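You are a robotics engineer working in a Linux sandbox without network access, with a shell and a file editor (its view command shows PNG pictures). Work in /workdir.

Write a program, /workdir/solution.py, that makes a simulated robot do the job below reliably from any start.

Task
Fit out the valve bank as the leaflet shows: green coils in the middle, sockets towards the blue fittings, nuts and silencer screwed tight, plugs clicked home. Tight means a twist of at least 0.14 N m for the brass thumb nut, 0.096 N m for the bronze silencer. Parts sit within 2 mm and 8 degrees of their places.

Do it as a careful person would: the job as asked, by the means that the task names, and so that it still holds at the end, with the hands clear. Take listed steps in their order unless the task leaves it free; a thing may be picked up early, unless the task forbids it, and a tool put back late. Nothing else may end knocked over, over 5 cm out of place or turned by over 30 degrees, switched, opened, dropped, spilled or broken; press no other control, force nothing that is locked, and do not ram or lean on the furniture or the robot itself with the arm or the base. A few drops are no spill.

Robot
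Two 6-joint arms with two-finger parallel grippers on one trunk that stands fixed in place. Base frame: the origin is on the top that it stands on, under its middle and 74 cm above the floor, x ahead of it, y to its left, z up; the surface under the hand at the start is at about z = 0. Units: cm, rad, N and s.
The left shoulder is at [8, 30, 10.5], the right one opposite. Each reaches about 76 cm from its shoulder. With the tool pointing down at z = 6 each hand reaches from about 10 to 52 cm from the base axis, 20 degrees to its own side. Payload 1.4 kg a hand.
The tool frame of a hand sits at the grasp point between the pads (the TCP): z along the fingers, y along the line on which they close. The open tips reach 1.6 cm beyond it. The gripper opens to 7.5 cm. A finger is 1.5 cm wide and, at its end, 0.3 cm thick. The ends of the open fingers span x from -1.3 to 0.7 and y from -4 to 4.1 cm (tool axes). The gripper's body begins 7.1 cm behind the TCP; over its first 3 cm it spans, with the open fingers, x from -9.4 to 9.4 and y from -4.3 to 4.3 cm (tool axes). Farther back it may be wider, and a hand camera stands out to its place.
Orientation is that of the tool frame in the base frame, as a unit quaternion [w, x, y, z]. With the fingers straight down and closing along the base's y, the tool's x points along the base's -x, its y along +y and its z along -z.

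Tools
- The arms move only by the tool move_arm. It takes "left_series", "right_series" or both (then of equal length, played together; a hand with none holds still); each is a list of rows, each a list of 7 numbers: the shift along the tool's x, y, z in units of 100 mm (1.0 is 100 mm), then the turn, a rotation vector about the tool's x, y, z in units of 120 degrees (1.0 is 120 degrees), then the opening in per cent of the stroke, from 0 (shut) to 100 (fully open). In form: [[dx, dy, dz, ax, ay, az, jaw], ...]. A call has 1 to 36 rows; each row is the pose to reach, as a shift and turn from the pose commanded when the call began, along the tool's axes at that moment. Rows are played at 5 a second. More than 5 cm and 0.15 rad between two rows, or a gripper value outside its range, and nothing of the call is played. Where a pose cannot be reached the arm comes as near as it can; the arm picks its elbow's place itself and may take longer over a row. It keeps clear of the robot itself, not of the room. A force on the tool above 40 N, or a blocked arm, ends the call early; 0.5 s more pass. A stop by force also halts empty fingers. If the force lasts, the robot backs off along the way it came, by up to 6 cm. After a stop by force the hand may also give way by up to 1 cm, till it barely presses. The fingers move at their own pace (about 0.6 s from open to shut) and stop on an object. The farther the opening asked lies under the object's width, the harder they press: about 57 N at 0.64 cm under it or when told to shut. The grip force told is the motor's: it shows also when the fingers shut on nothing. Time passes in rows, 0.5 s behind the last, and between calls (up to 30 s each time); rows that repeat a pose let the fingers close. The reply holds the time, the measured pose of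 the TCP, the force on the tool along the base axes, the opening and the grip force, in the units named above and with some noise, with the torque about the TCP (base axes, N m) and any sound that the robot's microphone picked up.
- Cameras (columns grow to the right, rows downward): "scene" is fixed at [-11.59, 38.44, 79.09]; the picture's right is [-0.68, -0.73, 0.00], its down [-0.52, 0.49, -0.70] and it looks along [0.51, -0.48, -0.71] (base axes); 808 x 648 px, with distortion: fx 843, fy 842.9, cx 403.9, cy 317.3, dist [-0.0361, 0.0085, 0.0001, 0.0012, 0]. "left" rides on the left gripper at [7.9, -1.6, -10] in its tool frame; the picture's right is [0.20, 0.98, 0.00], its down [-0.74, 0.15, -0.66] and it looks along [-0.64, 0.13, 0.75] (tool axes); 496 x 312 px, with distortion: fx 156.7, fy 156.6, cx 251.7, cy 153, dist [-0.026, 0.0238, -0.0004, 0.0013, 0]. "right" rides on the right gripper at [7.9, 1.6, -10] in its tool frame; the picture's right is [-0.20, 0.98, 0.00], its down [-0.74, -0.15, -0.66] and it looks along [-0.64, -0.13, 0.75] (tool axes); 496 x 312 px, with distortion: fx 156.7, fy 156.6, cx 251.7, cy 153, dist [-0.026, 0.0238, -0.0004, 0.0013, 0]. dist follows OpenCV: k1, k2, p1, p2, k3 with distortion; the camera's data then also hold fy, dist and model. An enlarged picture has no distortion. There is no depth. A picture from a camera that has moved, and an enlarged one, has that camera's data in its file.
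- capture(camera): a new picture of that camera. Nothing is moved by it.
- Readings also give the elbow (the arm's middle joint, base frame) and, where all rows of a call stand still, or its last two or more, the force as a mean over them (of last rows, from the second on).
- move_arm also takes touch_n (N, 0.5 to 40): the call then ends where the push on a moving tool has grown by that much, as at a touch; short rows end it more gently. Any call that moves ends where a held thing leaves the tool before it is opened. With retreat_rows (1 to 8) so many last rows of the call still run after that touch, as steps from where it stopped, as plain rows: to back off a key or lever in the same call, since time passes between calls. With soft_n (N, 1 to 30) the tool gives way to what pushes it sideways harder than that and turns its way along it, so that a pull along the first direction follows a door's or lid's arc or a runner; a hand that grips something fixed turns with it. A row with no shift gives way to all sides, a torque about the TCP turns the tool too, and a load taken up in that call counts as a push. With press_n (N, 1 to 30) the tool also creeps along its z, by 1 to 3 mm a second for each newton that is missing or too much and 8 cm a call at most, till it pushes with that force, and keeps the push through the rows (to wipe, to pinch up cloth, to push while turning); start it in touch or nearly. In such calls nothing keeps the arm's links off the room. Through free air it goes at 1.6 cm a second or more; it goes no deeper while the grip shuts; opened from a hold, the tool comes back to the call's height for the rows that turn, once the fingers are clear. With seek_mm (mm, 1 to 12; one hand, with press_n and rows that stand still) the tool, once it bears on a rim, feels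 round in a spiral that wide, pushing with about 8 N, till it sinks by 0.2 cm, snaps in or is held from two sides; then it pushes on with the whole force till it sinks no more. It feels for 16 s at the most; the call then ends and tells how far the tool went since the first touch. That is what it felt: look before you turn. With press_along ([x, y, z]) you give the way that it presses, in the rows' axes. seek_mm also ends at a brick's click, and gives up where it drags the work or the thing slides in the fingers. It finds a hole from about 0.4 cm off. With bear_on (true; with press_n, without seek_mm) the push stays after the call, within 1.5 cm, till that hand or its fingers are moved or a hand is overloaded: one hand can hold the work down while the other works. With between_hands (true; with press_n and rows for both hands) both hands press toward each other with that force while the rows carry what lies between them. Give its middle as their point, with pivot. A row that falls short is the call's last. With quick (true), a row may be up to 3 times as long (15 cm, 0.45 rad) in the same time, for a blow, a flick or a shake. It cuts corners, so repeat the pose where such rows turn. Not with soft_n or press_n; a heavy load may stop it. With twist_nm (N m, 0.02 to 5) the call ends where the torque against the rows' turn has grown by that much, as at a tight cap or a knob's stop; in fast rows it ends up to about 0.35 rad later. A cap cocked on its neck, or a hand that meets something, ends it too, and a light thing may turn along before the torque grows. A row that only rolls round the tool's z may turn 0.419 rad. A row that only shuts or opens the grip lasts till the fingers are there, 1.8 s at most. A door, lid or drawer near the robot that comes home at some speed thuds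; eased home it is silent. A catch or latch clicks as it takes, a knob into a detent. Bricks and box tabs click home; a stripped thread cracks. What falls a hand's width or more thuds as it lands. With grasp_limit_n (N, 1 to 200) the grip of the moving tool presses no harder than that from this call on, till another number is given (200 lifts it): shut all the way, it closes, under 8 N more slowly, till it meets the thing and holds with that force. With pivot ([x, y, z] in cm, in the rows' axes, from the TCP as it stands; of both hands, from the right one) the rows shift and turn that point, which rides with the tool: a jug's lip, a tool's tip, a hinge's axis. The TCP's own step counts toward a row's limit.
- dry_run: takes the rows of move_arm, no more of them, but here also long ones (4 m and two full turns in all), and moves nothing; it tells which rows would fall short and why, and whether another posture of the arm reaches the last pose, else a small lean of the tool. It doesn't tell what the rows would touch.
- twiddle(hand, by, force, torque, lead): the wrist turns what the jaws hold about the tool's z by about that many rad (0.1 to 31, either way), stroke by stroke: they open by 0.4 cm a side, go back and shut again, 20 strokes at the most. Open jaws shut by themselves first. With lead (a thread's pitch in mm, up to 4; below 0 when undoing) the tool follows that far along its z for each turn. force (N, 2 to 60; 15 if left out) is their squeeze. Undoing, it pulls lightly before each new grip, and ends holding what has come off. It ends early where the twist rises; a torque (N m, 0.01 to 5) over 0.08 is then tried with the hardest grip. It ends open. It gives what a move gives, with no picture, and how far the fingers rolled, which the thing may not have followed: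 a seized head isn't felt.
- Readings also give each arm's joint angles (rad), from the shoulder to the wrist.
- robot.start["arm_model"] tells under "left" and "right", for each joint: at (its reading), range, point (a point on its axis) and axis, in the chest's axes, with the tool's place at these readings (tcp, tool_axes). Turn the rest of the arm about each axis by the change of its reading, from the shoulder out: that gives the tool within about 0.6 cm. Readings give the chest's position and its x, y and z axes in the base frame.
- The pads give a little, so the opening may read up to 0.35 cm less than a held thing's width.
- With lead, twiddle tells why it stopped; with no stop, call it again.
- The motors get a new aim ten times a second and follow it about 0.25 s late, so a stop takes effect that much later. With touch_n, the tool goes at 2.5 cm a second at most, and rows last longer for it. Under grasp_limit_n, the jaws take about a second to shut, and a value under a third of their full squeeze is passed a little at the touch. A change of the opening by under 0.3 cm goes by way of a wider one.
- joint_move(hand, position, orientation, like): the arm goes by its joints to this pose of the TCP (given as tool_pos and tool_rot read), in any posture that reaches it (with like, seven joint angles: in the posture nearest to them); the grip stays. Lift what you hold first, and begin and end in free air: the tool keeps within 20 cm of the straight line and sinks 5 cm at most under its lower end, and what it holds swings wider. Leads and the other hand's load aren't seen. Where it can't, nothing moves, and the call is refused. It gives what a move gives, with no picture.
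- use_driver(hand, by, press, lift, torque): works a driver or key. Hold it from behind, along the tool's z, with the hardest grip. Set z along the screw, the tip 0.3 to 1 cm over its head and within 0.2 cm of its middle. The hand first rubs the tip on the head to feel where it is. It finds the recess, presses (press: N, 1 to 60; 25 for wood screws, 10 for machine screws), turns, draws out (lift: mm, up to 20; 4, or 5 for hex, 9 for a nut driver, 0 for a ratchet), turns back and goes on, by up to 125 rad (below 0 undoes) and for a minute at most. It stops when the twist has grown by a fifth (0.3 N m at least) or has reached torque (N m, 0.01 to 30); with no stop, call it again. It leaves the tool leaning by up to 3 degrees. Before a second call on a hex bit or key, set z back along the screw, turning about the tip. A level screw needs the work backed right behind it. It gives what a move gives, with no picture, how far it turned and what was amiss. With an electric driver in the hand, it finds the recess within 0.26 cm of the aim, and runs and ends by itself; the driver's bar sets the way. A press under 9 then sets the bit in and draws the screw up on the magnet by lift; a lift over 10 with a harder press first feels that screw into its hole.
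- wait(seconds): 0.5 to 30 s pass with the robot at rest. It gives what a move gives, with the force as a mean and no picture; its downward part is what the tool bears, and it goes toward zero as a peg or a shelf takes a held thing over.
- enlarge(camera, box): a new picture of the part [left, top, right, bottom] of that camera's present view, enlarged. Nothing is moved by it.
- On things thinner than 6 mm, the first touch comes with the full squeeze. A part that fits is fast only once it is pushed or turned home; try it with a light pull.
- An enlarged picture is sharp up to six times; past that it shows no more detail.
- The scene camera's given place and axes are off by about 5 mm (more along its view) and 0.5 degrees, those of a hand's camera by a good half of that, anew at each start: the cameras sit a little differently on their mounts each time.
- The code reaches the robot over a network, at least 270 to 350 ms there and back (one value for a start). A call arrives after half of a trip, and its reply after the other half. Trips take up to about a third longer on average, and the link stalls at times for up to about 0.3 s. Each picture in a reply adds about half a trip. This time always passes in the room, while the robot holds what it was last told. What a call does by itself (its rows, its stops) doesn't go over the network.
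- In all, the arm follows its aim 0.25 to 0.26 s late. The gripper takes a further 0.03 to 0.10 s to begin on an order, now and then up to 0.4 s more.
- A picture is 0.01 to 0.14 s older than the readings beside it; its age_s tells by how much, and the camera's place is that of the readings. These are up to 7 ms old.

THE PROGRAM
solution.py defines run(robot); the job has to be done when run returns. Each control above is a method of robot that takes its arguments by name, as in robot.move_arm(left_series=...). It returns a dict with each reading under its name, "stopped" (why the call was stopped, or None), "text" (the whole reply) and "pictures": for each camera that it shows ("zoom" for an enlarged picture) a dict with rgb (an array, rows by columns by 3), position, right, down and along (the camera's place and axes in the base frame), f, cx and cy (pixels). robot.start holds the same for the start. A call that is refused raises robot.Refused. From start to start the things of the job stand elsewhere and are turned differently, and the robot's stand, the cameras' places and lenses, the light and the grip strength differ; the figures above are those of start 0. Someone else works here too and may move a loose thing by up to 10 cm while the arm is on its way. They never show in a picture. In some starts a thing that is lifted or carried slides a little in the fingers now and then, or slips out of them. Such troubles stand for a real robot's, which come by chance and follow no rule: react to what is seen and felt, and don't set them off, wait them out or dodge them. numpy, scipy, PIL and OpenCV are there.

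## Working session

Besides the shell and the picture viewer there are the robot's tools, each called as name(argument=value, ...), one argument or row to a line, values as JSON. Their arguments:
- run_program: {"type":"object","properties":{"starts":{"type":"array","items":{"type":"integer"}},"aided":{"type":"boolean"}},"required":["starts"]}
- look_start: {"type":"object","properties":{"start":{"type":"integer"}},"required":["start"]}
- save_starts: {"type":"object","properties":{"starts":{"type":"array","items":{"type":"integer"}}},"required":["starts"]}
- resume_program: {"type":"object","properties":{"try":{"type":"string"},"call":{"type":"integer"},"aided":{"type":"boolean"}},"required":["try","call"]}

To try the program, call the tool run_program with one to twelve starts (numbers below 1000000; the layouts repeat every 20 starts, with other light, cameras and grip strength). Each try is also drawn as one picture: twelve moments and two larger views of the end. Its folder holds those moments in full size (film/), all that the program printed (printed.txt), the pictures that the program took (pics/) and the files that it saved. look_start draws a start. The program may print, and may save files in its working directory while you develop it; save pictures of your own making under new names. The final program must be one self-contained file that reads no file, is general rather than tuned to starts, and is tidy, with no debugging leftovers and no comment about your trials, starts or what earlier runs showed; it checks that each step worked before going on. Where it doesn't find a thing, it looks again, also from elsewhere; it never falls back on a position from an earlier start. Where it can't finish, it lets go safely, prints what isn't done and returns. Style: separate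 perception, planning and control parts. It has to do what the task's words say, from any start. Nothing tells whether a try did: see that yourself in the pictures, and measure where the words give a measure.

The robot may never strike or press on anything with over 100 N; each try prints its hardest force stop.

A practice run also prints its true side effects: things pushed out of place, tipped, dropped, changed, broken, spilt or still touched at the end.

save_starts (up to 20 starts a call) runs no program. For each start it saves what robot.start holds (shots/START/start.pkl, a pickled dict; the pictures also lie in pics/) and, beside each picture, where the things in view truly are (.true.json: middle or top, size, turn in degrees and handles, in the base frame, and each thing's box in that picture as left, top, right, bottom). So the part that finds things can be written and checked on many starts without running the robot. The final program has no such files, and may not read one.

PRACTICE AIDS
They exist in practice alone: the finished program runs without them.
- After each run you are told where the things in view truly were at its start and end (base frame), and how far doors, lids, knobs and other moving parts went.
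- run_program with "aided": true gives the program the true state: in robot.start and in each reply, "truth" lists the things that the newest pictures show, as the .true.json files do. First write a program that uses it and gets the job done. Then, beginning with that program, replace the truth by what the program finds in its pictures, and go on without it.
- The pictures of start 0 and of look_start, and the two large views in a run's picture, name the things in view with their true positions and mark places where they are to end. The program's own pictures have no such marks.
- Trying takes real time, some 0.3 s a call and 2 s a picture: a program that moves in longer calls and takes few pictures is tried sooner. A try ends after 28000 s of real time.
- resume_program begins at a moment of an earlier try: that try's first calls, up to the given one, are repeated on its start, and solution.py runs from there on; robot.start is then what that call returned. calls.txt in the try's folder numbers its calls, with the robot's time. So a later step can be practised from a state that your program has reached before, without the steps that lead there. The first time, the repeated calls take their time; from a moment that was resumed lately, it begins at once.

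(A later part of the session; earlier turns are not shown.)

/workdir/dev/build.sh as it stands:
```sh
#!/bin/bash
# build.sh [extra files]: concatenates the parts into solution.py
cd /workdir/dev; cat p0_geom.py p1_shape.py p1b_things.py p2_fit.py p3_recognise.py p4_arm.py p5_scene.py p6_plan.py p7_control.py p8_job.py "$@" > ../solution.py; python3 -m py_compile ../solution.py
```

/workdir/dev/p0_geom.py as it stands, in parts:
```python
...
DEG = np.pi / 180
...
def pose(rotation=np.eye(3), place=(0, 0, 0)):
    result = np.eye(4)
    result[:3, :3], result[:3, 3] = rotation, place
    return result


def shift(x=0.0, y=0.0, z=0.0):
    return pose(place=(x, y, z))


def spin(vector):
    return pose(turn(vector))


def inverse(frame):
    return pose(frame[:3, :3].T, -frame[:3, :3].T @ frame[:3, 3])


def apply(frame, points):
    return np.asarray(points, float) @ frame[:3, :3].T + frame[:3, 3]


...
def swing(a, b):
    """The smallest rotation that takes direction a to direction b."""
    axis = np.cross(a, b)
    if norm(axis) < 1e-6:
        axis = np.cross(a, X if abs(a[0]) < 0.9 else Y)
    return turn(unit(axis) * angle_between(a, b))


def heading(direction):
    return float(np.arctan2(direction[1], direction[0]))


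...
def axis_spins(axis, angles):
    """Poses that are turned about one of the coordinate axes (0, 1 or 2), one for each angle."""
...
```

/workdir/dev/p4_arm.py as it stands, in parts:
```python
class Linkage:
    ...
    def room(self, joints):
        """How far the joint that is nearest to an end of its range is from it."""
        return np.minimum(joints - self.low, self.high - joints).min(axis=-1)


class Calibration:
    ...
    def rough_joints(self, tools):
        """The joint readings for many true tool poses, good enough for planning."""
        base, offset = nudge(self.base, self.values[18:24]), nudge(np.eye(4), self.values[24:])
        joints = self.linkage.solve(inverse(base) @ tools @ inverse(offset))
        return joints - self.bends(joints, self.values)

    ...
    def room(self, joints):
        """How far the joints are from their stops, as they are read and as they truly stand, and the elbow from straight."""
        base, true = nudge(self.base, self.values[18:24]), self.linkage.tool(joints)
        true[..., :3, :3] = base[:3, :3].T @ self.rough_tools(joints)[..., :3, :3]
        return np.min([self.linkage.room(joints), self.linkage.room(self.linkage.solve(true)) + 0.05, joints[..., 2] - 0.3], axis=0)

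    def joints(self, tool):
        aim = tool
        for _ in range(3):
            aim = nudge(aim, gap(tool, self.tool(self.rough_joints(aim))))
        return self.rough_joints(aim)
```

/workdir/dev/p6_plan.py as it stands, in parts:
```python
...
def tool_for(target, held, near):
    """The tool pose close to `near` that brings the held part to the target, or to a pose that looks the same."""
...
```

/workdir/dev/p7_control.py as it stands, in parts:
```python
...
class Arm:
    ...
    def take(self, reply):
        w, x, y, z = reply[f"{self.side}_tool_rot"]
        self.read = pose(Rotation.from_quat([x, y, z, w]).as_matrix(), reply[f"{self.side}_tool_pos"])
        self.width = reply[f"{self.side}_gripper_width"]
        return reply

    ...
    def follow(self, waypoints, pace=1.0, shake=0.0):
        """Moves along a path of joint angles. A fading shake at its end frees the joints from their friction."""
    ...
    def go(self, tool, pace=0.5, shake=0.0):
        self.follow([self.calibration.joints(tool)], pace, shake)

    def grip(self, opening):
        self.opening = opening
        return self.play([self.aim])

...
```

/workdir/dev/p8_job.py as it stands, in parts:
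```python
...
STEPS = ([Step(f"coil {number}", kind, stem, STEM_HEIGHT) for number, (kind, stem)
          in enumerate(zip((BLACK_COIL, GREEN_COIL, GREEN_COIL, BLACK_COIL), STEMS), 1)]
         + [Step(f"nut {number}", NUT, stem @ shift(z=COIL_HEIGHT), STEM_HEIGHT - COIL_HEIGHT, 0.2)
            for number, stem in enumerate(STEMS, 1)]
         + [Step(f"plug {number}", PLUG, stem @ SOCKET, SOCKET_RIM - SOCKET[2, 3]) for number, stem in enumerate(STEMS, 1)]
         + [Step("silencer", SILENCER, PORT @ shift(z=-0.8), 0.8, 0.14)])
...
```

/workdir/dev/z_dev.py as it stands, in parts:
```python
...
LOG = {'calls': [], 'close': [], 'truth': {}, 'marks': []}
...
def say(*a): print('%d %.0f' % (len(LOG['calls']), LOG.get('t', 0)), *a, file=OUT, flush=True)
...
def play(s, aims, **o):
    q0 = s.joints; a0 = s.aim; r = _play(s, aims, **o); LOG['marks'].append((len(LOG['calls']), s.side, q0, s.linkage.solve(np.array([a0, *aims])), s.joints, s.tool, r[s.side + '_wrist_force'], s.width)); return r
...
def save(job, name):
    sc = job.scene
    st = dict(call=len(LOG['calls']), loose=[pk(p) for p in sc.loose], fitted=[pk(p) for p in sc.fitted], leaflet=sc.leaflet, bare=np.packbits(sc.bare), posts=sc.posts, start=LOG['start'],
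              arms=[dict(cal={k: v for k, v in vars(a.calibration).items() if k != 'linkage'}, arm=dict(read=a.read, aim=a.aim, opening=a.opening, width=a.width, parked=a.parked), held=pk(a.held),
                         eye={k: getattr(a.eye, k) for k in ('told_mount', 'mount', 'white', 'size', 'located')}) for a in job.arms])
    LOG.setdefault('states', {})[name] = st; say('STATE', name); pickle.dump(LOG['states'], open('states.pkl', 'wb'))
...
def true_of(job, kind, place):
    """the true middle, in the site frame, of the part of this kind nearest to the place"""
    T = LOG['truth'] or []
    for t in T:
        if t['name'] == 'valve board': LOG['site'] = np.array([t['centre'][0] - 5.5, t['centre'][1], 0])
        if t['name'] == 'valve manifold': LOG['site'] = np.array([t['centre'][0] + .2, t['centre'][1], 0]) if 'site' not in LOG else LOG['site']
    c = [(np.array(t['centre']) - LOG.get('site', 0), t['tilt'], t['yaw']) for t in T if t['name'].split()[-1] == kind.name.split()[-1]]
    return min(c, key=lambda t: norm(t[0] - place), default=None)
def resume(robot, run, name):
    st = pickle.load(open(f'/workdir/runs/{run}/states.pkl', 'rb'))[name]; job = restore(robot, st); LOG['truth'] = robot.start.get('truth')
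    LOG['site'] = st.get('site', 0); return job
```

resume_program(
  try="009_start14",
  call=139,
  aided=true,
)

```text
start 14: the program ran to its end; ended at 294 s after 30 calls; force stops 0; side effects: none; picture: runs/014_start14/film.png
truly, at the start (base frame, cm): black valve coil middle [29.9, 21.0, 3.0], turned -90.0 degrees; green valve coil middle [29.9, 27.5, 3.0], turned -90.0 degrees; green valve coil middle [41.4, 21.0, 3.0], turned -90.0 degrees; black valve coil middle [40.1, 27.0, 3.0], turned -125.0 degrees; brass thumb nut middle [48.6, 1.9, 2.2], turned -28.0 degrees; brass thumb nut middle [40.8, -14.3, 2.2], turned 105.0 degrees; brass thumb nut middle [42.5, -23.5, 2.2], turned -7.0 degrees; brass thumb nut middle [46.3, -16.9, 2.2], turned -154.0 degrees; orange indicator plug middle [44.3, -3.9, 3.2], turned 36.0 degrees; orange indicator plug middle [48.3, -8.9, 3.2], turned 92.0 degrees; orange indicator plug middle [36.0, -18.7, 3.2], turned 77.0 degrees; orange indicator plug middle [36.7, -14.4, 3.2], turned 18.0 degrees; bronze silencer middle [38.1, 8.1, 3.3], turned -123.0 degrees; grey work shirt middle [33.8, -42.1, 4.6], its own corners (two of the hem, then the upper outer ends) [[43.3, -46.3, 0.2], [40.4, -44.5, 0.2], [43.5, -38.2, 3.1], [43.3, -39.4, 0.4]], the middle of its top edge [28.0, -39.9, 8.0], 12% lying open; blue work shirt middle [32.6, 48.8, 4.4], its own corners (two of the hem, then the upper outer ends) [[23.3, 48.0, 0.3], [33.6, 50.5, 0.2], [24.5, 36.4, 1.2], [25.8, 54.7, 0.1]], the middle of its top edge [43.4, 45.6, 0.5], 12% lying open; valve board middle [35.9, 2.5, 1.4], turned -90.0 degrees
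truly, at the end (base frame, cm): black valve coil middle [30.6, 12.9, 5.5], turned -91.0 degrees; green valve coil middle [30.6, 7.7, 5.5], turned -91.0 degrees; green valve coil middle [30.6, 2.5, 5.5], turned -90.0 degrees; black valve coil middle [30.6, -2.7, 5.5], turned -90.0 degrees; brass thumb nut middle [48.6, 1.9, 2.2], turned -28.0 degrees; brass thumb nut middle [40.8, -14.3, 2.2], turned 105.0 degrees; brass thumb nut middle [30.7, 0.0, 7.1], turned 147.0 degrees; brass thumb nut middle [46.3, -16.9, 2.2], turned -154.0 degrees; orange indicator plug middle [44.3, -3.9, 3.2], turned 36.0 degrees; orange indicator plug middle [48.3, -8.9, 3.2], turned 92.0 degrees; orange indicator plug middle [36.0, -18.7, 3.2], turned 77.0 degrees; orange indicator plug middle [36.7, -14.4, 3.2], turned 18.0 degrees; bronze silencer middle [38.1, 8.1, 3.3], turned -123.0 degrees; valve manifold middle [29.7, 2.5, 4.8], turned -90.0 degrees; valve board middle [35.9, 2.5, 1.4], turned -90.0 degrees; blue work shirt middle [32.6, 48.8, 4.4], its own corners (two of the hem, then the upper outer ends) [[23.3, 48.0, 0.3], [33.6, 50.5, 0.2], [24.5, 36.4, 1.2], [25.8, 54.7, 0.1]], the middle of its top edge [43.4, 45.6, 0.5], 12% lying open
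```

```bash
cd /workdir/dev; cut -c1-450 ../runs/014_start14/log.txt | grep -v '^left_\|^chest\|elbow'
```

```text
0 0 nut 4 costs [np.float64(0.3579274864012849), np.float64(1.6847994023336927), np.float64(0.3057867018559056), np.float64(0.21080281559976533)] right
4 237 locate right True 0.85 352 [-0.09  0.05 -0.06] [-0.01 -0.12  0.11] at [ 11.91 -25.96   6.29]
4 237 Closeup 0 nut True [ 12.12 -26.01   2.19] tilt 1 [0.86 0.62 1.   0.  ] ('moved', array([ 0.03, -0.05, -0.01]), array([0.37, 0.27, 2.23]))
9 245 HeldCloseup 1 nut True [-0.14 -0.02  1.29] tilt 178 [0.69 0.77 0.97 0.01] ('moved', array([-0.09, -0.02,  0.14]), array([ 0.15, -1.75,  0.  ]))
9 245 width 2.04
9 245 target [ 1.73 -5.2   6.97] True
13 250 locate right True 0.86 1101 [-0.03  0.08 -0.12] [-0.15 -0.36  0.17] at [ 1.63 -5.13 10.52]
13 250 HeldCloseup 2 nut True [-0.14 -0.03  1.29] tilt 178 [0.81 0.75 0.97 0.03] ('moved', array([-0., -0.,  0.]), array([0.17, 0.21, 0.  ]))
16 260 true (array([ 1.5, -5.3,  9. ]), 2, -15.0) est [ 1.6  -5.19  8.79] joints [ 0.77  0.59  0.91  1.65 -0.05  0.28]
16 260 STATE over
17 261 miss [ 0.04 -0.05  1.14] [0.2, 0.5, -0.4] true (array([ 1.5, -5.3,  9. ]), 2, -15.0)
18 262 miss [ 0.1  -0.07  0.87] [5.0, 6.4, 3.2] true (array([ 1.6, -5.3,  8.7]), 1, -15.0)
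19 264   > move_arm {'press_n': 4} | stopped None | right joints allow a turn about the tool's z of: [1.745, -2.443]
19 264 miss [ 0.07 -0.05  0.81] [2.1, 2.2, 3.9] true (array([ 1.6, -5.3,  8.7]), 1, -15.0)
21 264 locate right True 0.87 861 [-0.03 -0.01  0.04] [-0.1   0.05  0.01] at [ 1.65 -5.3   9.8 ]
21 264 miss [ 0.04 -0.06  0.84] [2.1, 2.2, 3.9] true (array([ 1.6, -5.3,  8.7]), 1, -15.0)
21 264 STATE on
22 286   > twiddle {'hand': 'right', 'by': 12, 'force': 15, 'torque': 0.2, 'lead': 1.0} | stopped the grip shut on nothing | fingers rolled: 1.047 / strokes: 1 / stopped: the grip shut on nothing
22 286 t: 285.5
right_tool_pos: [31.85, -2.12, 10.1]
right_tool_rot: [-0.02, 0.456, 0.89, 0.011]
right_wrist_force: [1.1, 1.3, 1.2]
right_mean force: [0.96, 0.76, 0.76]
right_ft_torque: [0.01, 0.0, -0.02]
right_gripper_width: 0.0
right_grasp_force: 0.1
right_joint angles: [0.688, 0.393, 0.0, 1.459, 1.286, 1.525, 1.634]
fingers rolled: 1.047
strokes: 1
stopped: the grip shut on nothing
24 286 locate right True 0.88 507 [-0.07 -0.04 -0.02] [ 0.32 -0.07  0.14] at [ 1.54 -4.91  9.79]
24 286 miss [-0.14  0.14  0.83] [2.1, 2.2, 3.9] true (array([ 0.3, -2.5,  7.1]), 152, 147.0)
24 286 [ 0.69  0.39  1.22  1.53 -0.04  1.63]
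25 289   > twiddle {'hand': 'right', 'by': 12, 'force': 15, 'torque': 0.2, 'lead': 1.0} | stopped the jaws are shut, and hold nothing | fingers rolled: 0.0 / strokes: 0 / stopped: the jaws are shut, and hold nothing
25 289 t: 289.1
right_tool_pos: [31.84, -2.12, 10.09]
right_tool_rot: [-0.02, 0.456, 0.89, 0.011]
right_wrist_force: [0.7, 1.7, 0.8]
right_mean force: [0.66, 0.95, 0.84]
right_ft_torque: [0.01, 0.02, 0.02]
right_gripper_width: 0.0
right_grasp_force: 0.0
right_joint angles: [0.688, 0.393, 0.0, 1.459, 1.286, 1.525, 1.634]
fingers rolled: 0.0
strokes: 0
stopped: the jaws are shut, and hold nothing
27 289 locate right True 0.88 507 [-0.01 -0.02  0.  ] [0.16 0.01 0.07] at [ 1.53 -4.92  9.77]
27 289 miss [-0.15  0.13  0.81] [2.1, 2.2, 3.9] true (array([ 0.3, -2.5,  7.1]), 152, 147.0)
27 289 [ 0.69  0.39  1.22  1.53 -0.04  1.63]
28 293   > twiddle {'hand': 'right', 'by': 12, 'force': 15, 'torque': 0.2, 'lead': 1.0} | stopped the jaws are shut, and hold nothing | fingers rolled: 0.0 / strokes: 0 / stopped: the jaws are shut, and hold nothing
28 293 t: 292.7
right_tool_pos: [31.84, -2.13, 10.08]
right_tool_rot: [-0.02, 0.456, 0.89, 0.011]
right_wrist_force: [1.1, 1.0, 1.1]
right_mean force: [0.65, 0.72, 0.77]
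right_ft_torque: [0.03, -0.01, 0.01]
right_gripper_width: 0.0
right_grasp_force: 0.1
right_joint angles: [0.688, 0.393, 0.0, 1.459, 1.286, 1.525, 1.634]
fingers rolled: 0.0
strokes: 0
stopped: the jaws are shut, and hold nothing
30 293 locate right True 0.88 507 [-0.   -0.03 -0.  ] [0.12 0.01 0.05] at [ 1.53 -4.94  9.76]
30 293 miss [-0.16  0.12  0.8 ] [2.1, 2.2, 3.9] true (array([ 0.3, -2.5,  7.1]), 152, 147.0)
30 293 [ 0.69  0.39  1.22  1.53 -0.04  1.63]
30 293 cpu 3.567055531
```

```bash
cd /workdir/dev; ls ../runs/014_start14/pics | grep png | tail -14; ls ../runs/014_start14/film; cat > pv.py <<'EOF'
import sys,cv2,glob,numpy as np
run=sys.argv[1];fs=sorted(glob.glob(f'/workdir/runs/{run}/pics/*.png'));n=int(sys.argv[2])
ims=[]
for a in sys.argv[3:]:
    f=fs[int(a)] if not a.startswith('f') else sorted(glob.glob(f'/workdir/runs/{run}/film/*.png'))[int(a[1:])]
    im=cv2.resize(cv2.imread(f),(496,312));cv2.putText(im,f.split('/')[-1][:-4],(4,16),0,.5,(255,0,255),1);ims.append(im)
while len(ims)%n: ims.append(ims[0]*0)
cv2.imwrite('/workdir/v/a.png',np.vstack([np.hstack(ims[i:i+n]) for i in range(0,len(ims),n)]))
EOF
python3 pv.py 014_start14 3 -12 -10 -9 -8 -7 -6
```

```text
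173_zoom.png
174_zoom.png
180_zoom.png
182_zoom.png
183_zoom.png
184_zoom.png
192_zoom.png
193_zoom.png
196_zoom.png
197_zoom.png
199_zoom.png
200_zoom.png
202_zoom.png
203_zoom.png
00_226s.png
01_226s.png
02_240s.png
03_240s.png
04_240s.png
05_255s.png
06_255s.png
07_285s.png
08_285s.png
09_285s.png
10_294s.png
11_294s.png
```

View /workdir/v/a.png

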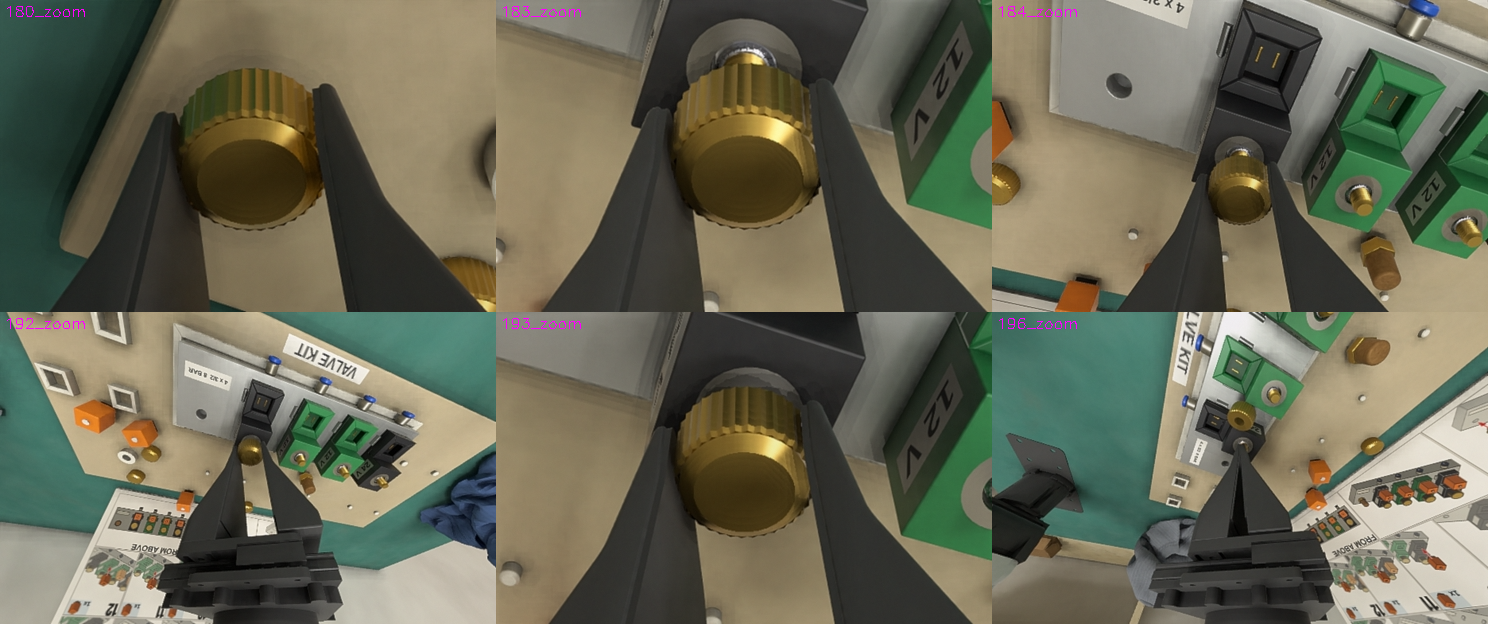

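```bash
cd /workdir/dev; cat > x3.py <<'EOF'
@dev
def run(robot):
    job = resume(robot, '014_start14', 'over'); LOG['site'] = np.array([30.4, 2.5, 0.]); arm = job.arms[1]; step = STEPS[7]; target = step.seat
    tool = tool_for(target, arm.held, arm.tool)
    def tell(w='', r=None):
        r = r or LOG['calls'][-1][2]
        say(w, 'miss', (arm.tool @ arm.held.frame)[:3, 3] - target[:3, 3], r.get('right_wrist_force'), r.get('right_ft_torque'), 'roll %.2f' % arm.joints[5], 'w', arm.width, 'true', true_of(job, step.kind, arm.tool[:3, 3]))
    def look(): arm.eye.look((apply(arm.tool, arm.held.middle), 2.5)); tell('look')
    arm.follow([arm.calibration.joints(shift(z=step.depth - .2) @ tool)], .12); tell()
    r = arm.play([arm.aim] * 3, press_n=8, seek_mm=3); tell('seek'); look(); save(job, 'sunk')
    for turn_by in (-.7, 1.3, .7):
        r = arm.play([arm.aim @ spin(Z * a) for a in np.linspace(0, turn_by, 11)[1:]], press_n=5); tell('turn'); look()
    for h in (.2, .2, .2):
        arm.play([arm.aim @ shift(z=-h)] * 2); tell('pull')
    look()
EOF
./build.sh z_dev.py x3.py
```

```text
(no output)
```

resume_program(
  try="014_start14",
  call=155,
  aided=true,
)

```text
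start 14: the program ran to its end; ended at 298 s after 18 calls; force stops 0; side effects: valve nut is still touched; picture: runs/015_start14/film.png
truly, at the start (base frame, cm): black valve coil middle [29.9, 21.0, 3.0], turned -90.0 degrees; green valve coil middle [29.9, 27.5, 3.0], turned -90.0 degrees; green valve coil middle [41.4, 21.0, 3.0], turned -90.0 degrees; black valve coil middle [40.1, 27.0, 3.0], turned -125.0 degrees; brass thumb nut middle [48.6, 1.9, 2.2], turned -28.0 degrees; brass thumb nut middle [40.8, -14.3, 2.2], turned 105.0 degrees; brass thumb nut middle [42.5, -23.5, 2.2], turned -7.0 degrees; brass thumb nut middle [46.3, -16.9, 2.2], turned -154.0 degrees; orange indicator plug middle [44.3, -3.9, 3.2], turned 36.0 degrees; orange indicator plug middle [48.3, -8.9, 3.2], turned 92.0 degrees; orange indicator plug middle [36.0, -18.7, 3.2], turned 77.0 degrees; orange indicator plug middle [36.7, -14.4, 3.2], turned 18.0 degrees; bronze silencer middle [38.1, 8.1, 3.3], turned -123.0 degrees; grey work shirt middle [33.8, -42.1, 4.6], its own corners (two of the hem, then the upper outer ends) [[43.3, -46.3, 0.2], [40.4, -44.5, 0.2], [43.5, -38.2, 3.1], [43.3, -39.4, 0.4]], the middle of its top edge [28.0, -39.9, 8.0], 12% lying open; blue work shirt middle [32.6, 48.8, 4.4], its own corners (two of the hem, then the upper outer ends) [[23.3, 48.0, 0.3], [33.6, 50.5, 0.2], [24.5, 36.4, 1.2], [25.8, 54.7, 0.1]], the middle of its top edge [43.4, 45.6, 0.5], 12% lying open; valve board middle [35.9, 2.5, 1.4], turned -90.0 degrees
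truly, at the end (base frame, cm): black valve coil middle [30.6, 12.9, 5.5], turned -91.0 degrees; green valve coil middle [30.6, 7.7, 5.5], turned -91.0 degrees; green valve coil middle [30.6, 2.5, 5.5], turned -91.0 degrees; black valve coil middle [30.6, -2.7, 5.5], turned -91.0 degrees; brass thumb nut middle [48.6, 1.9, 2.2], turned -28.0 degrees; brass thumb nut middle [40.8, -14.3, 2.2], turned 105.0 degrees; brass thumb nut middle [32.1, -2.7, 8.4], turned -121.0 degrees; brass thumb nut middle [46.3, -16.9, 2.2], turned -154.0 degrees; orange indicator plug middle [44.3, -3.9, 3.2], turned 36.0 degrees; orange indicator plug middle [48.3, -8.9, 3.2], turned 92.0 degrees; orange indicator plug middle [36.0, -18.7, 3.2], turned 77.0 degrees; orange indicator plug middle [36.7, -14.4, 3.2], turned 18.0 degrees; bronze silencer middle [38.1, 8.1, 3.3], turned -123.0 degrees; valve manifold middle [29.7, 2.5, 4.8], turned -90.0 degrees; valve board middle [35.9, 2.5, 1.4], turned -90.0 degrees; blue work shirt middle [32.6, 48.8, 4.4], its own corners (two of the hem, then the upper outer ends) [[23.3, 48.0, 0.3], [33.6, 50.5, 0.2], [24.5, 36.4, 1.2], [25.8, 54.7, 0.1]], the middle of its top edge [43.4, 45.6, 0.5], 12% lying open
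```

```bash
cd /workdir/dev; cut -c1-450 ../runs/015_start14/log.txt | grep -v '^left_\|^chest\|elbow'
```

```text
1 261  miss [ 0.03 -0.04  1.14] [1.4, 0.9, 0.1] [-0.05, 0.06, 0.03] roll 0.28 w 2.03 true (array([ 1.5, -5.3,  9. ]), 2, -15.0)
2 279   > move_arm {'press_n': 8, 'seek_mm': 3} | stopped None | right joints allow a turn about the tool's z of: [1.745, -2.443] / the right tool went since the first touch: [0.11, 0.08, -0.33]
2 279 seek miss [0.29 0.07 0.35] [-3.8, -1.4, 9.3] [-0.41, -0.08, -0.08] roll 0.28 w 2.03 true (array([ 1.7, -5.2,  8.4]), 0, -15.0)
4 279 locate right True 0.86 826 [-0.04 -0.03  0.14] [ 0.07 -0.05 -0.08] at [ 1.79 -5.17  9.42]
4 279 look miss [0.23 0.12 0.47] None None roll 0.28 w 2.03 true (array([ 1.7, -5.2,  8.4]), 0, -15.0)
4 279 STATE sunk
5 284   > move_arm {'press_n': 5} | stopped None | right joints allow a turn about the tool's z of: [2.443, -1.745]
5 284 turn miss [0.26 0.29 0.42] [4.1, 8.1, 12.9] [-0.34, 0.14, -0.56] roll -0.29 w 2.02 true (array([ 1.7, -5.2,  8.4]), 0, -12.0)
7 284 locate right True 0.82 521 [ 0.03 -0.02  0.06] [-0.   -0.13 -0.26] at [ 1.81 -4.99  9.35]
7 284 look miss [0.19 0.39 0.39] None None roll -0.29 w 2.02 true (array([ 1.7, -5.2,  8.4]), 0, -12.0)
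8 288   > move_arm {'press_n': 5} | stopped None | right joints allow a turn about the tool's z of: [1.222, -2.967]
8 288 turn miss [ 0.47 -0.01  0.35] [-0.3, 0.8, 7.8] [-0.23, -0.19, 0.13] roll 0.82 w 2.02 true (array([ 1.7, -5.2,  8.4]), 0, -81.0)
10 288 locate right True 0.90 741 [-0.03 -0.02  0.03] [ 0.   -0.03  0.23] at [ 1.97 -5.21  9.32]
10 288 look miss [ 0.43 -0.04  0.36] None None roll 0.82 w 2.02 true (array([ 1.7, -5.2,  8.4]), 0, -81.0)
11 292   > move_arm {'press_n': 5} | stopped None | right joints allow a turn about the tool's z of: [0.524, -3.665]
11 292 turn miss [ 0.28 -0.13  0.35] [3.4, 1.7, 8.4] [-0.27, -0.01, 0.09] roll 1.48 w 2.02 true (array([ 1.7, -5.2,  8.4]), 0, -121.0)
13 292 locate right True 0.87 538 [-0.01 -0.13  0.04] [ 0.23 -0.05  0.13] at [ 1.9  -5.35  9.29]
13 292 look miss [ 0.26 -0.29  0.33] None None roll 1.48 w 2.02 true (array([ 1.7, -5.2,  8.4]), 0, -121.0)
14 294 pull miss [ 0.29 -0.27  0.37] [0.6, -0.6, 5.8] [-0.24, -0.02, 0.07] roll 1.48 w 2.02 true (array([ 1.7, -5.2,  8.4]), 0, -121.0)
15 296 pull miss [ 0.28 -0.26  0.38] [-1.6, -2.0, 4.1] [-0.05, -0.14, 0.03] roll 1.48 w 2.02 true (array([ 1.7, -5.2,  8.4]), 0, -121.0)
16 297 pull miss [ 0.23 -0.26  0.41] [-1.4, -1.3, 3.2] [-0.05, -0.08, 0.06] roll 1.48 w 2.02 true (array([ 1.7, -5.2,  8.4]), 0, -121.0)
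18 297 locate right True 0.87 534 [ 0.02 -0.04 -0.03] [ 0.18 -0.03  0.04] at [ 1.89 -5.35  9.32]
18 297 look miss [ 0.25 -0.29  0.36] None None roll 1.48 w 2.02 true (array([ 1.7, -5.2,  8.4]), 0, -121.0)
18 297 cpu 0.765945155
```

```bash
cd /workdir/dev; cat > x3.py <<'EOF'
@dev
def run(robot):
    job = resume(robot, '015_start14', 'sunk'); LOG['site'] = np.array([30.4, 2.5, 0.]); arm = job.arms[1]; step = STEPS[7]; target = step.seat
    tool = tool_for(target, arm.held, arm.tool)
    def tell(w='', r=None):
        r = r or LOG['calls'][-1][2]
        say(w, 'tool', arm.tool[:3, 3] - target[:3, 3], r.get('right_wrist_force'), r.get('right_ft_torque'), 'roll %.2f' % arm.joints[5], 'w', arm.width, 'true', true_of(job, step.kind, arm.tool[:3, 3]))
    def look(): arm.eye.look((apply(arm.tool, arm.held.middle), 2.5)); tell('look')
    tell('start', robot.start)
    for i in range(5):
        r = arm.take(robot.twiddle(hand=arm.side, by=10, force=15, torque=.2, lead=1.0)); arm.aim = arm.read; tell('tw'); look(); save(job, 'tw%d' % i)
EOF
./build.sh z_dev.py x3.py
```

```text
(no output)
```

resume_program(
  try="015_start14",
  call=159,
  aided=true,
)

```text
start 14: the program ran to its end; ended at 567 s after 15 calls; force stops 0; side effects: valve coil is still touched; picture: runs/016_start14/film.png
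truly, at the start (base frame, cm): black valve coil middle [29.9, 21.0, 3.0], turned -90.0 degrees; green valve coil middle [29.9, 27.5, 3.0], turned -90.0 degrees; green valve coil middle [41.4, 21.0, 3.0], turned -90.0 degrees; black valve coil middle [40.1, 27.0, 3.0], turned -125.0 degrees; brass thumb nut middle [48.6, 1.9, 2.2], turned -28.0 degrees; brass thumb nut middle [40.8, -14.3, 2.2], turned 105.0 degrees; brass thumb nut middle [42.5, -23.5, 2.2], turned -7.0 degrees; brass thumb nut middle [46.3, -16.9, 2.2], turned -154.0 degrees; orange indicator plug middle [44.3, -3.9, 3.2], turned 36.0 degrees; orange indicator plug middle [48.3, -8.9, 3.2], turned 92.0 degrees; orange indicator plug middle [36.0, -18.7, 3.2], turned 77.0 degrees; orange indicator plug middle [36.7, -14.4, 3.2], turned 18.0 degrees; bronze silencer middle [38.1, 8.1, 3.3], turned -123.0 degrees; grey work shirt middle [33.8, -42.1, 4.6], its own corners (two of the hem, then the upper outer ends) [[43.3, -46.3, 0.2], [40.4, -44.5, 0.2], [43.5, -38.2, 3.1], [43.3, -39.4, 0.4]], the middle of its top edge [28.0, -39.9, 8.0], 12% lying open; blue work shirt middle [32.6, 48.8, 4.4], its own corners (two of the hem, then the upper outer ends) [[23.3, 48.0, 0.3], [33.6, 50.5, 0.2], [24.5, 36.4, 1.2], [25.8, 54.7, 0.1]], the middle of its top edge [43.4, 45.6, 0.5], 12% lying open; valve board middle [35.9, 2.5, 1.4], turned -90.0 degrees
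truly, at the end (base frame, cm): black valve coil middle [30.6, 12.9, 5.5], turned -91.0 degrees; green valve coil middle [30.6, 7.7, 5.5], turned -91.0 degrees; green valve coil middle [30.6, 2.5, 5.5], turned -91.0 degrees; black valve coil middle [30.5, -2.7, 5.5], turned -89.0 degrees; brass thumb nut middle [48.6, 1.9, 2.2], turned -28.0 degrees; brass thumb nut middle [40.8, -14.3, 2.2], turned 105.0 degrees; brass thumb nut middle [32.1, -2.7, 8.4], turned -76.0 degrees; orange indicator plug middle [44.3, -3.9, 3.2], turned 36.0 degrees; orange indicator plug middle [48.3, -8.9, 3.2], turned 92.0 degrees; orange indicator plug middle [36.0, -18.7, 3.2], turned 77.0 degrees; orange indicator plug middle [36.7, -14.4, 3.2], turned 18.0 degrees; bronze silencer middle [38.1, 8.1, 3.3], turned -123.0 degrees; valve manifold middle [29.7, 2.5, 4.8], turned -90.0 degrees; valve board middle [35.9, 2.5, 1.4], turned -90.0 degrees; blue work shirt middle [32.6, 48.8, 4.4], its own corners (two of the hem, then the upper outer ends) [[23.3, 48.0, 0.3], [33.6, 50.5, 0.2], [24.5, 36.4, 1.2], [25.8, 54.7, 0.1]], the middle of its top edge [43.4, 45.6, 0.5], 12% lying open; valve leaflet middle [62.5, -0.9, 13.3], turned -91.0 degrees
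```

```bash
cd /workdir/dev; cut -c1-450 ../runs/016_start14/log.txt | grep -v 'STATE\|locate'; python3 pv.py 016_start14 3 -9 -7 -5 -3 -1 -2
```

```text
0 0 start tool [0.06 0.03 2.45] [-0.2, 0.0, 11.8] [-0.22, -0.03, -0.06] roll 0.28 w 2.03 true (array([ 1.7, -5.2,  8.4]), 0, -15.0)
1 317   > twiddle {'hand': 'right', 'by': 10, 'force': 15, 'torque': 0.2, 'lead': 1.0} | stopped the arm has no room for the strokes | fingers rolled: 1.1 / strokes: 4 / stopped: the arm has no room for the strokes
1 317 tw tool [-0.02  0.25  2.19] [2.1, 1.4, 1.5] [0.05, 0.04, 0.07] roll 1.98 w 2.11 true (array([ 1.7, -5.2,  8.4]), 0, -77.0)
3 317 look tool [-0.    0.09  2.13] None None roll 1.98 w 2.11 true (array([ 1.7, -5.2,  8.4]), 0, -77.0)
4 375   > twiddle {'hand': 'right', 'by': 10, 'force': 15, 'torque': 0.2, 'lead': 1.0} | stopped the arm has no room for the strokes | fingers rolled: 0.052 / strokes: 3 / stopped: the arm has no room for the strokes
4 375 tw tool [ 0.18 -0.04  0.93] [-0.5, 0.6, 2.1] [-0.06, 0.0, -0.01] roll 2.05 w 3.77 true (array([ 1.7, -5.2,  8.4]), 0, -76.0)
6 375 look tool [ 0.06 -0.06  0.95] None None roll 2.07 w 3.77 true (array([ 1.7, -5.2,  8.4]), 0, -76.0)
7 445   > twiddle {'hand': 'right', 'by': 10, 'force': 15, 'torque': 0.2, 'lead': 1.0} | stopped None | fingers rolled: 0.052 / strokes: 3
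7 445 tw tool [-0.06  0.1   0.  ] [-0.1, -0.2, 0.4] [-0.01, 0.02, 0.04] roll 1.83 w 7.47 true (array([ 1.7, -5.2,  8.4]), 0, -76.0)
9 445 look tool [ 0.07  0.04 -0.03] None None roll 1.82 w 7.47 true (array([ 1.7, -5.2,  8.4]), 0, -76.0)
10 505   > twiddle {'hand': 'right', 'by': 10, 'force': 15, 'torque': 0.2, 'lead': 1.0} | stopped the arm has no room for the strokes | fingers rolled: 0.052 / strokes: 3 / stopped: the arm has no room for the strokes
10 505 tw tool [ 0.16 -0.22 -0.  ] [1.8, 1.2, 2.5] [-0.08, -0.03, -0.05] roll 2.05 w 3.83 true (array([ 1.7, -5.2,  8.4]), 0, -76.0)
12 505 look tool [ 0.06 -0.22 -0.02] None None roll 2.06 w 3.83 true (array([ 1.7, -5.2,  8.4]), 0, -76.0)
13 566   > twiddle {'hand': 'right', 'by': 10, 'force': 15, 'torque': 0.2, 'lead': 1.0} | stopped None | fingers rolled: 0.052 / strokes: 3
13 566 tw tool [ 0.23 -0.6  -0.16] [1.2, 0.7, 1.6] [-0.05, 0.07, 0.01] roll 2.05 w 7.5 true (array([ 1.7, -5.2,  8.4]), 0, -76.0)
15 566 look tool [ 0.2  -0.6  -0.18] None None roll 2.05 w 7.5 true (array([ 1.7, -5.2,  8.4]), 0, -76.0)
15 566 cpu 1.0292151289999998
```

View /workdir/v/a.png

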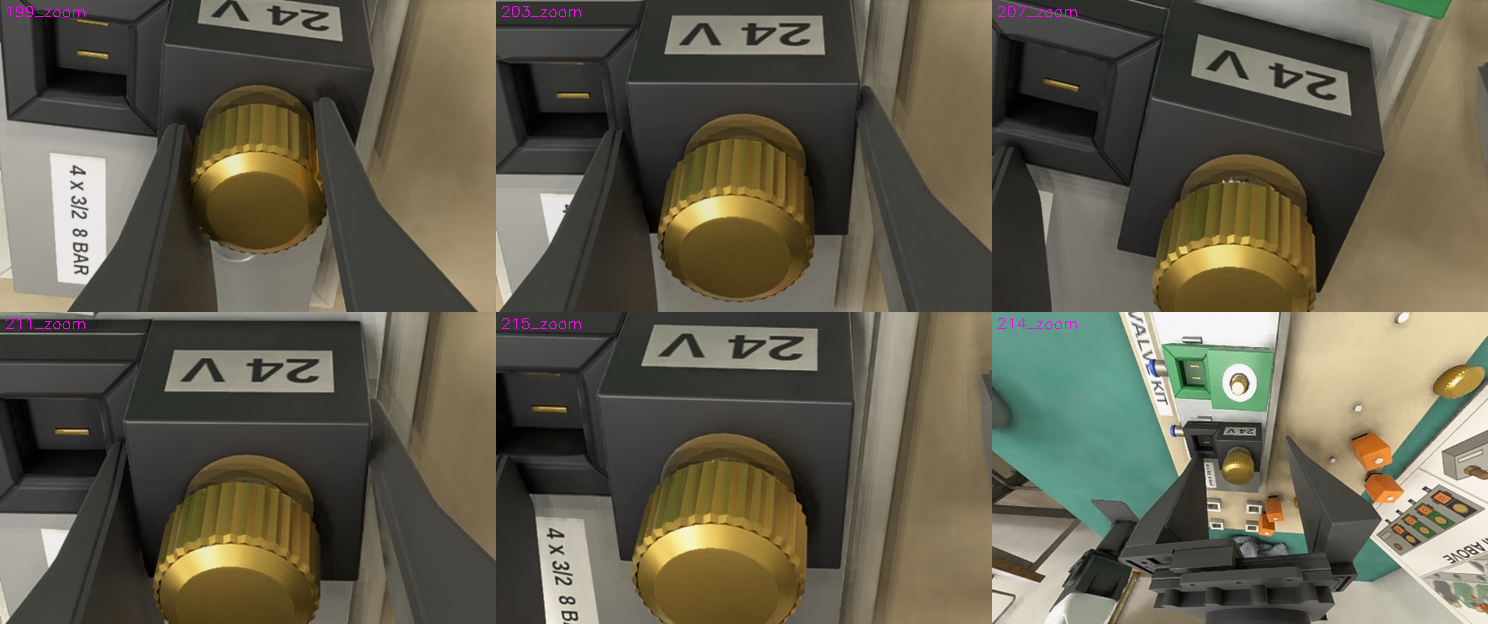

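```bash
cd /workdir/dev; cat > x3.py <<'EOF'
@dev
def run(robot):
    job = resume(robot, '015_start14', 'sunk'); LOG['site'] = np.array([30.4, 2.5, 0.]); arm = job.arms[1]; step = STEPS[7]; target = step.seat
    tool = tool_for(target, arm.held, arm.tool); base = pose(swing(tool[:3, 2], -Z) @ tool[:3, :3], target[:3, 3]); held = arm.held
    def tell(w='', r=None):
        r = r or LOG['calls'][-1][2]
        say(w, 'tool', arm.tool[:3, 3] - target[:3, 3], r.get('right_wrist_force'), r.get('right_ft_torque'), 'roll %.2f' % arm.joints[5], 'w', arm.width, r.get('right_grasp_force'), true_of(job, step.kind, arm.tool[:3, 3]) if w == 'look' else '')
    def look(): arm.eye.look(); tell('look')
    angles = np.arange(-180, 181, 5) * DEG; q = arm.calibration.rough_joints(shift(z=2.5) @ base @ axis_spins(2, angles)); ok = arm.calibration.room(q) > .08
    say(angles[ok] / DEG); lo, hi = angles[ok].min(), angles[ok].max()
    def roll(a, b, h0, h1, rate=.28, **o):
        n = int(abs(b - a) / rate) + 1; s = np.r_[.3, .7, np.ones(n), .7, .3]; s = np.cumsum(s) / s.sum()
        aims = [arm.linkage.tool(arm.calibration.joints(shift(z=h0 + (h1 - h0) * u) @ base @ spin(Z * (a + (b - a) * u)))) for u in s]
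        return arm.play(aims, quick=True, **o)
    def now(): return heading((inverse(base) @ arm.tool)[:3, 0])
    arm.grip(3.6); tell('open'); h = 2.45
    arm.go(shift(z=h) @ base, .3, shake=1); tell('shaken'); look()
    for i in range(18):
        roll(now(), lo, h, h); tell('back'); look()
        arm.opening = 0; arm.play([arm.aim], grasp_limit_n=25); tell('shut')
        h1 = max(h - .05, 1.9)
        r = roll(lo, hi, h, h1, twist_nm=.15); tell('turn'); look(); h = h1
        save(job, 's%d' % i)
        if r['stopped']: break
        arm.grip(3.6)
EOF
./build.sh z_dev.py x3.py
```

```text
(no output)
```

resume_program(
  try="015_start14",
  call=159,
  aided=true,
)

```text
start 14: the program ran to its end; ended at 464 s after 74 calls; force stops 0; side effects: valve nut is still touched; picture: runs/017_start14/film.png
truly, at the start (base frame, cm): black valve coil middle [29.9, 21.0, 3.0], turned -90.0 degrees; green valve coil middle [29.9, 27.5, 3.0], turned -90.0 degrees; green valve coil middle [41.4, 21.0, 3.0], turned -90.0 degrees; black valve coil middle [40.1, 27.0, 3.0], turned -125.0 degrees; brass thumb nut middle [48.6, 1.9, 2.2], turned -28.0 degrees; brass thumb nut middle [40.8, -14.3, 2.2], turned 105.0 degrees; brass thumb nut middle [42.5, -23.5, 2.2], turned -7.0 degrees; brass thumb nut middle [46.3, -16.9, 2.2], turned -154.0 degrees; orange indicator plug middle [44.3, -3.9, 3.2], turned 36.0 degrees; orange indicator plug middle [48.3, -8.9, 3.2], turned 92.0 degrees; orange indicator plug middle [36.0, -18.7, 3.2], turned 77.0 degrees; orange indicator plug middle [36.7, -14.4, 3.2], turned 18.0 degrees; bronze silencer middle [38.1, 8.1, 3.3], turned -123.0 degrees; grey work shirt middle [33.8, -42.1, 4.6], its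 own corners (two of the hem, then the upper outer ends) [[43.3, -46.3, 0.2], [40.4, -44.5, 0.2], [43.5, -38.2, 3.1], [43.3, -39.4, 0.4]], the middle of its top edge [28.0, -39.9, 8.0], 12% lying open; blue work shirt middle [32.6, 48.8, 4.4], its own corners (two of the hem, then the upper outer ends) [[23.3, 48.0, 0.3], [33.6, 50.5, 0.2], [24.5, 36.4, 1.2], [25.8, 54.7, 0.1]], the middle of its top edge [43.4, 45.6, 0.5], 12% lying open; valve board middle [35.9, 2.5, 1.4], turned -90.0 degrees
truly, at the end (base frame, cm): black valve coil middle [30.6, 12.9, 5.5], turned -91.0 degrees; green valve coil middle [30.6, 7.7, 5.5], turned -90.0 degrees; green valve coil middle [30.6, 2.5, 5.5], turned -91.0 degrees; black valve coil middle [30.6, -2.7, 5.5], turned -91.0 degrees; brass thumb nut middle [40.8, -14.3, 2.2], turned 105.0 degrees; brass thumb nut middle [32.1, -2.7, 7.7], turned -26.0 degrees; brass thumb nut middle [46.3, -16.9, 2.2], turned -154.0 degrees; orange indicator plug middle [44.3, -3.9, 3.2], turned 36.0 degrees; orange indicator plug middle [48.3, -8.9, 3.2], turned 92.0 degrees; orange indicator plug middle [36.0, -18.7, 3.2], turned 77.0 degrees; orange indicator plug middle [36.7, -14.4, 3.2], turned 18.0 degrees; bronze silencer middle [38.1, 8.1, 3.3], turned -123.0 degrees; valve manifold middle [29.7, 2.5, 4.8], turned -90.0 degrees; valve board middle [35.9, 2.5, 1.4], turned -90.0 degrees; blue work shirt middle [32.6, 48.8, 4.4], its own corners (two of the hem, then the upper outer ends) [[23.3, 48.0, 0.3], [33.6, 50.5, 0.2], [24.5, 36.4, 1.2], [25.8, 54.7, 0.1]], the middle of its top edge [43.4, 45.6, 0.5], 12% lying open; valve leaflet middle [62.5, -0.9, 13.3], turned -91.0 degrees
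```

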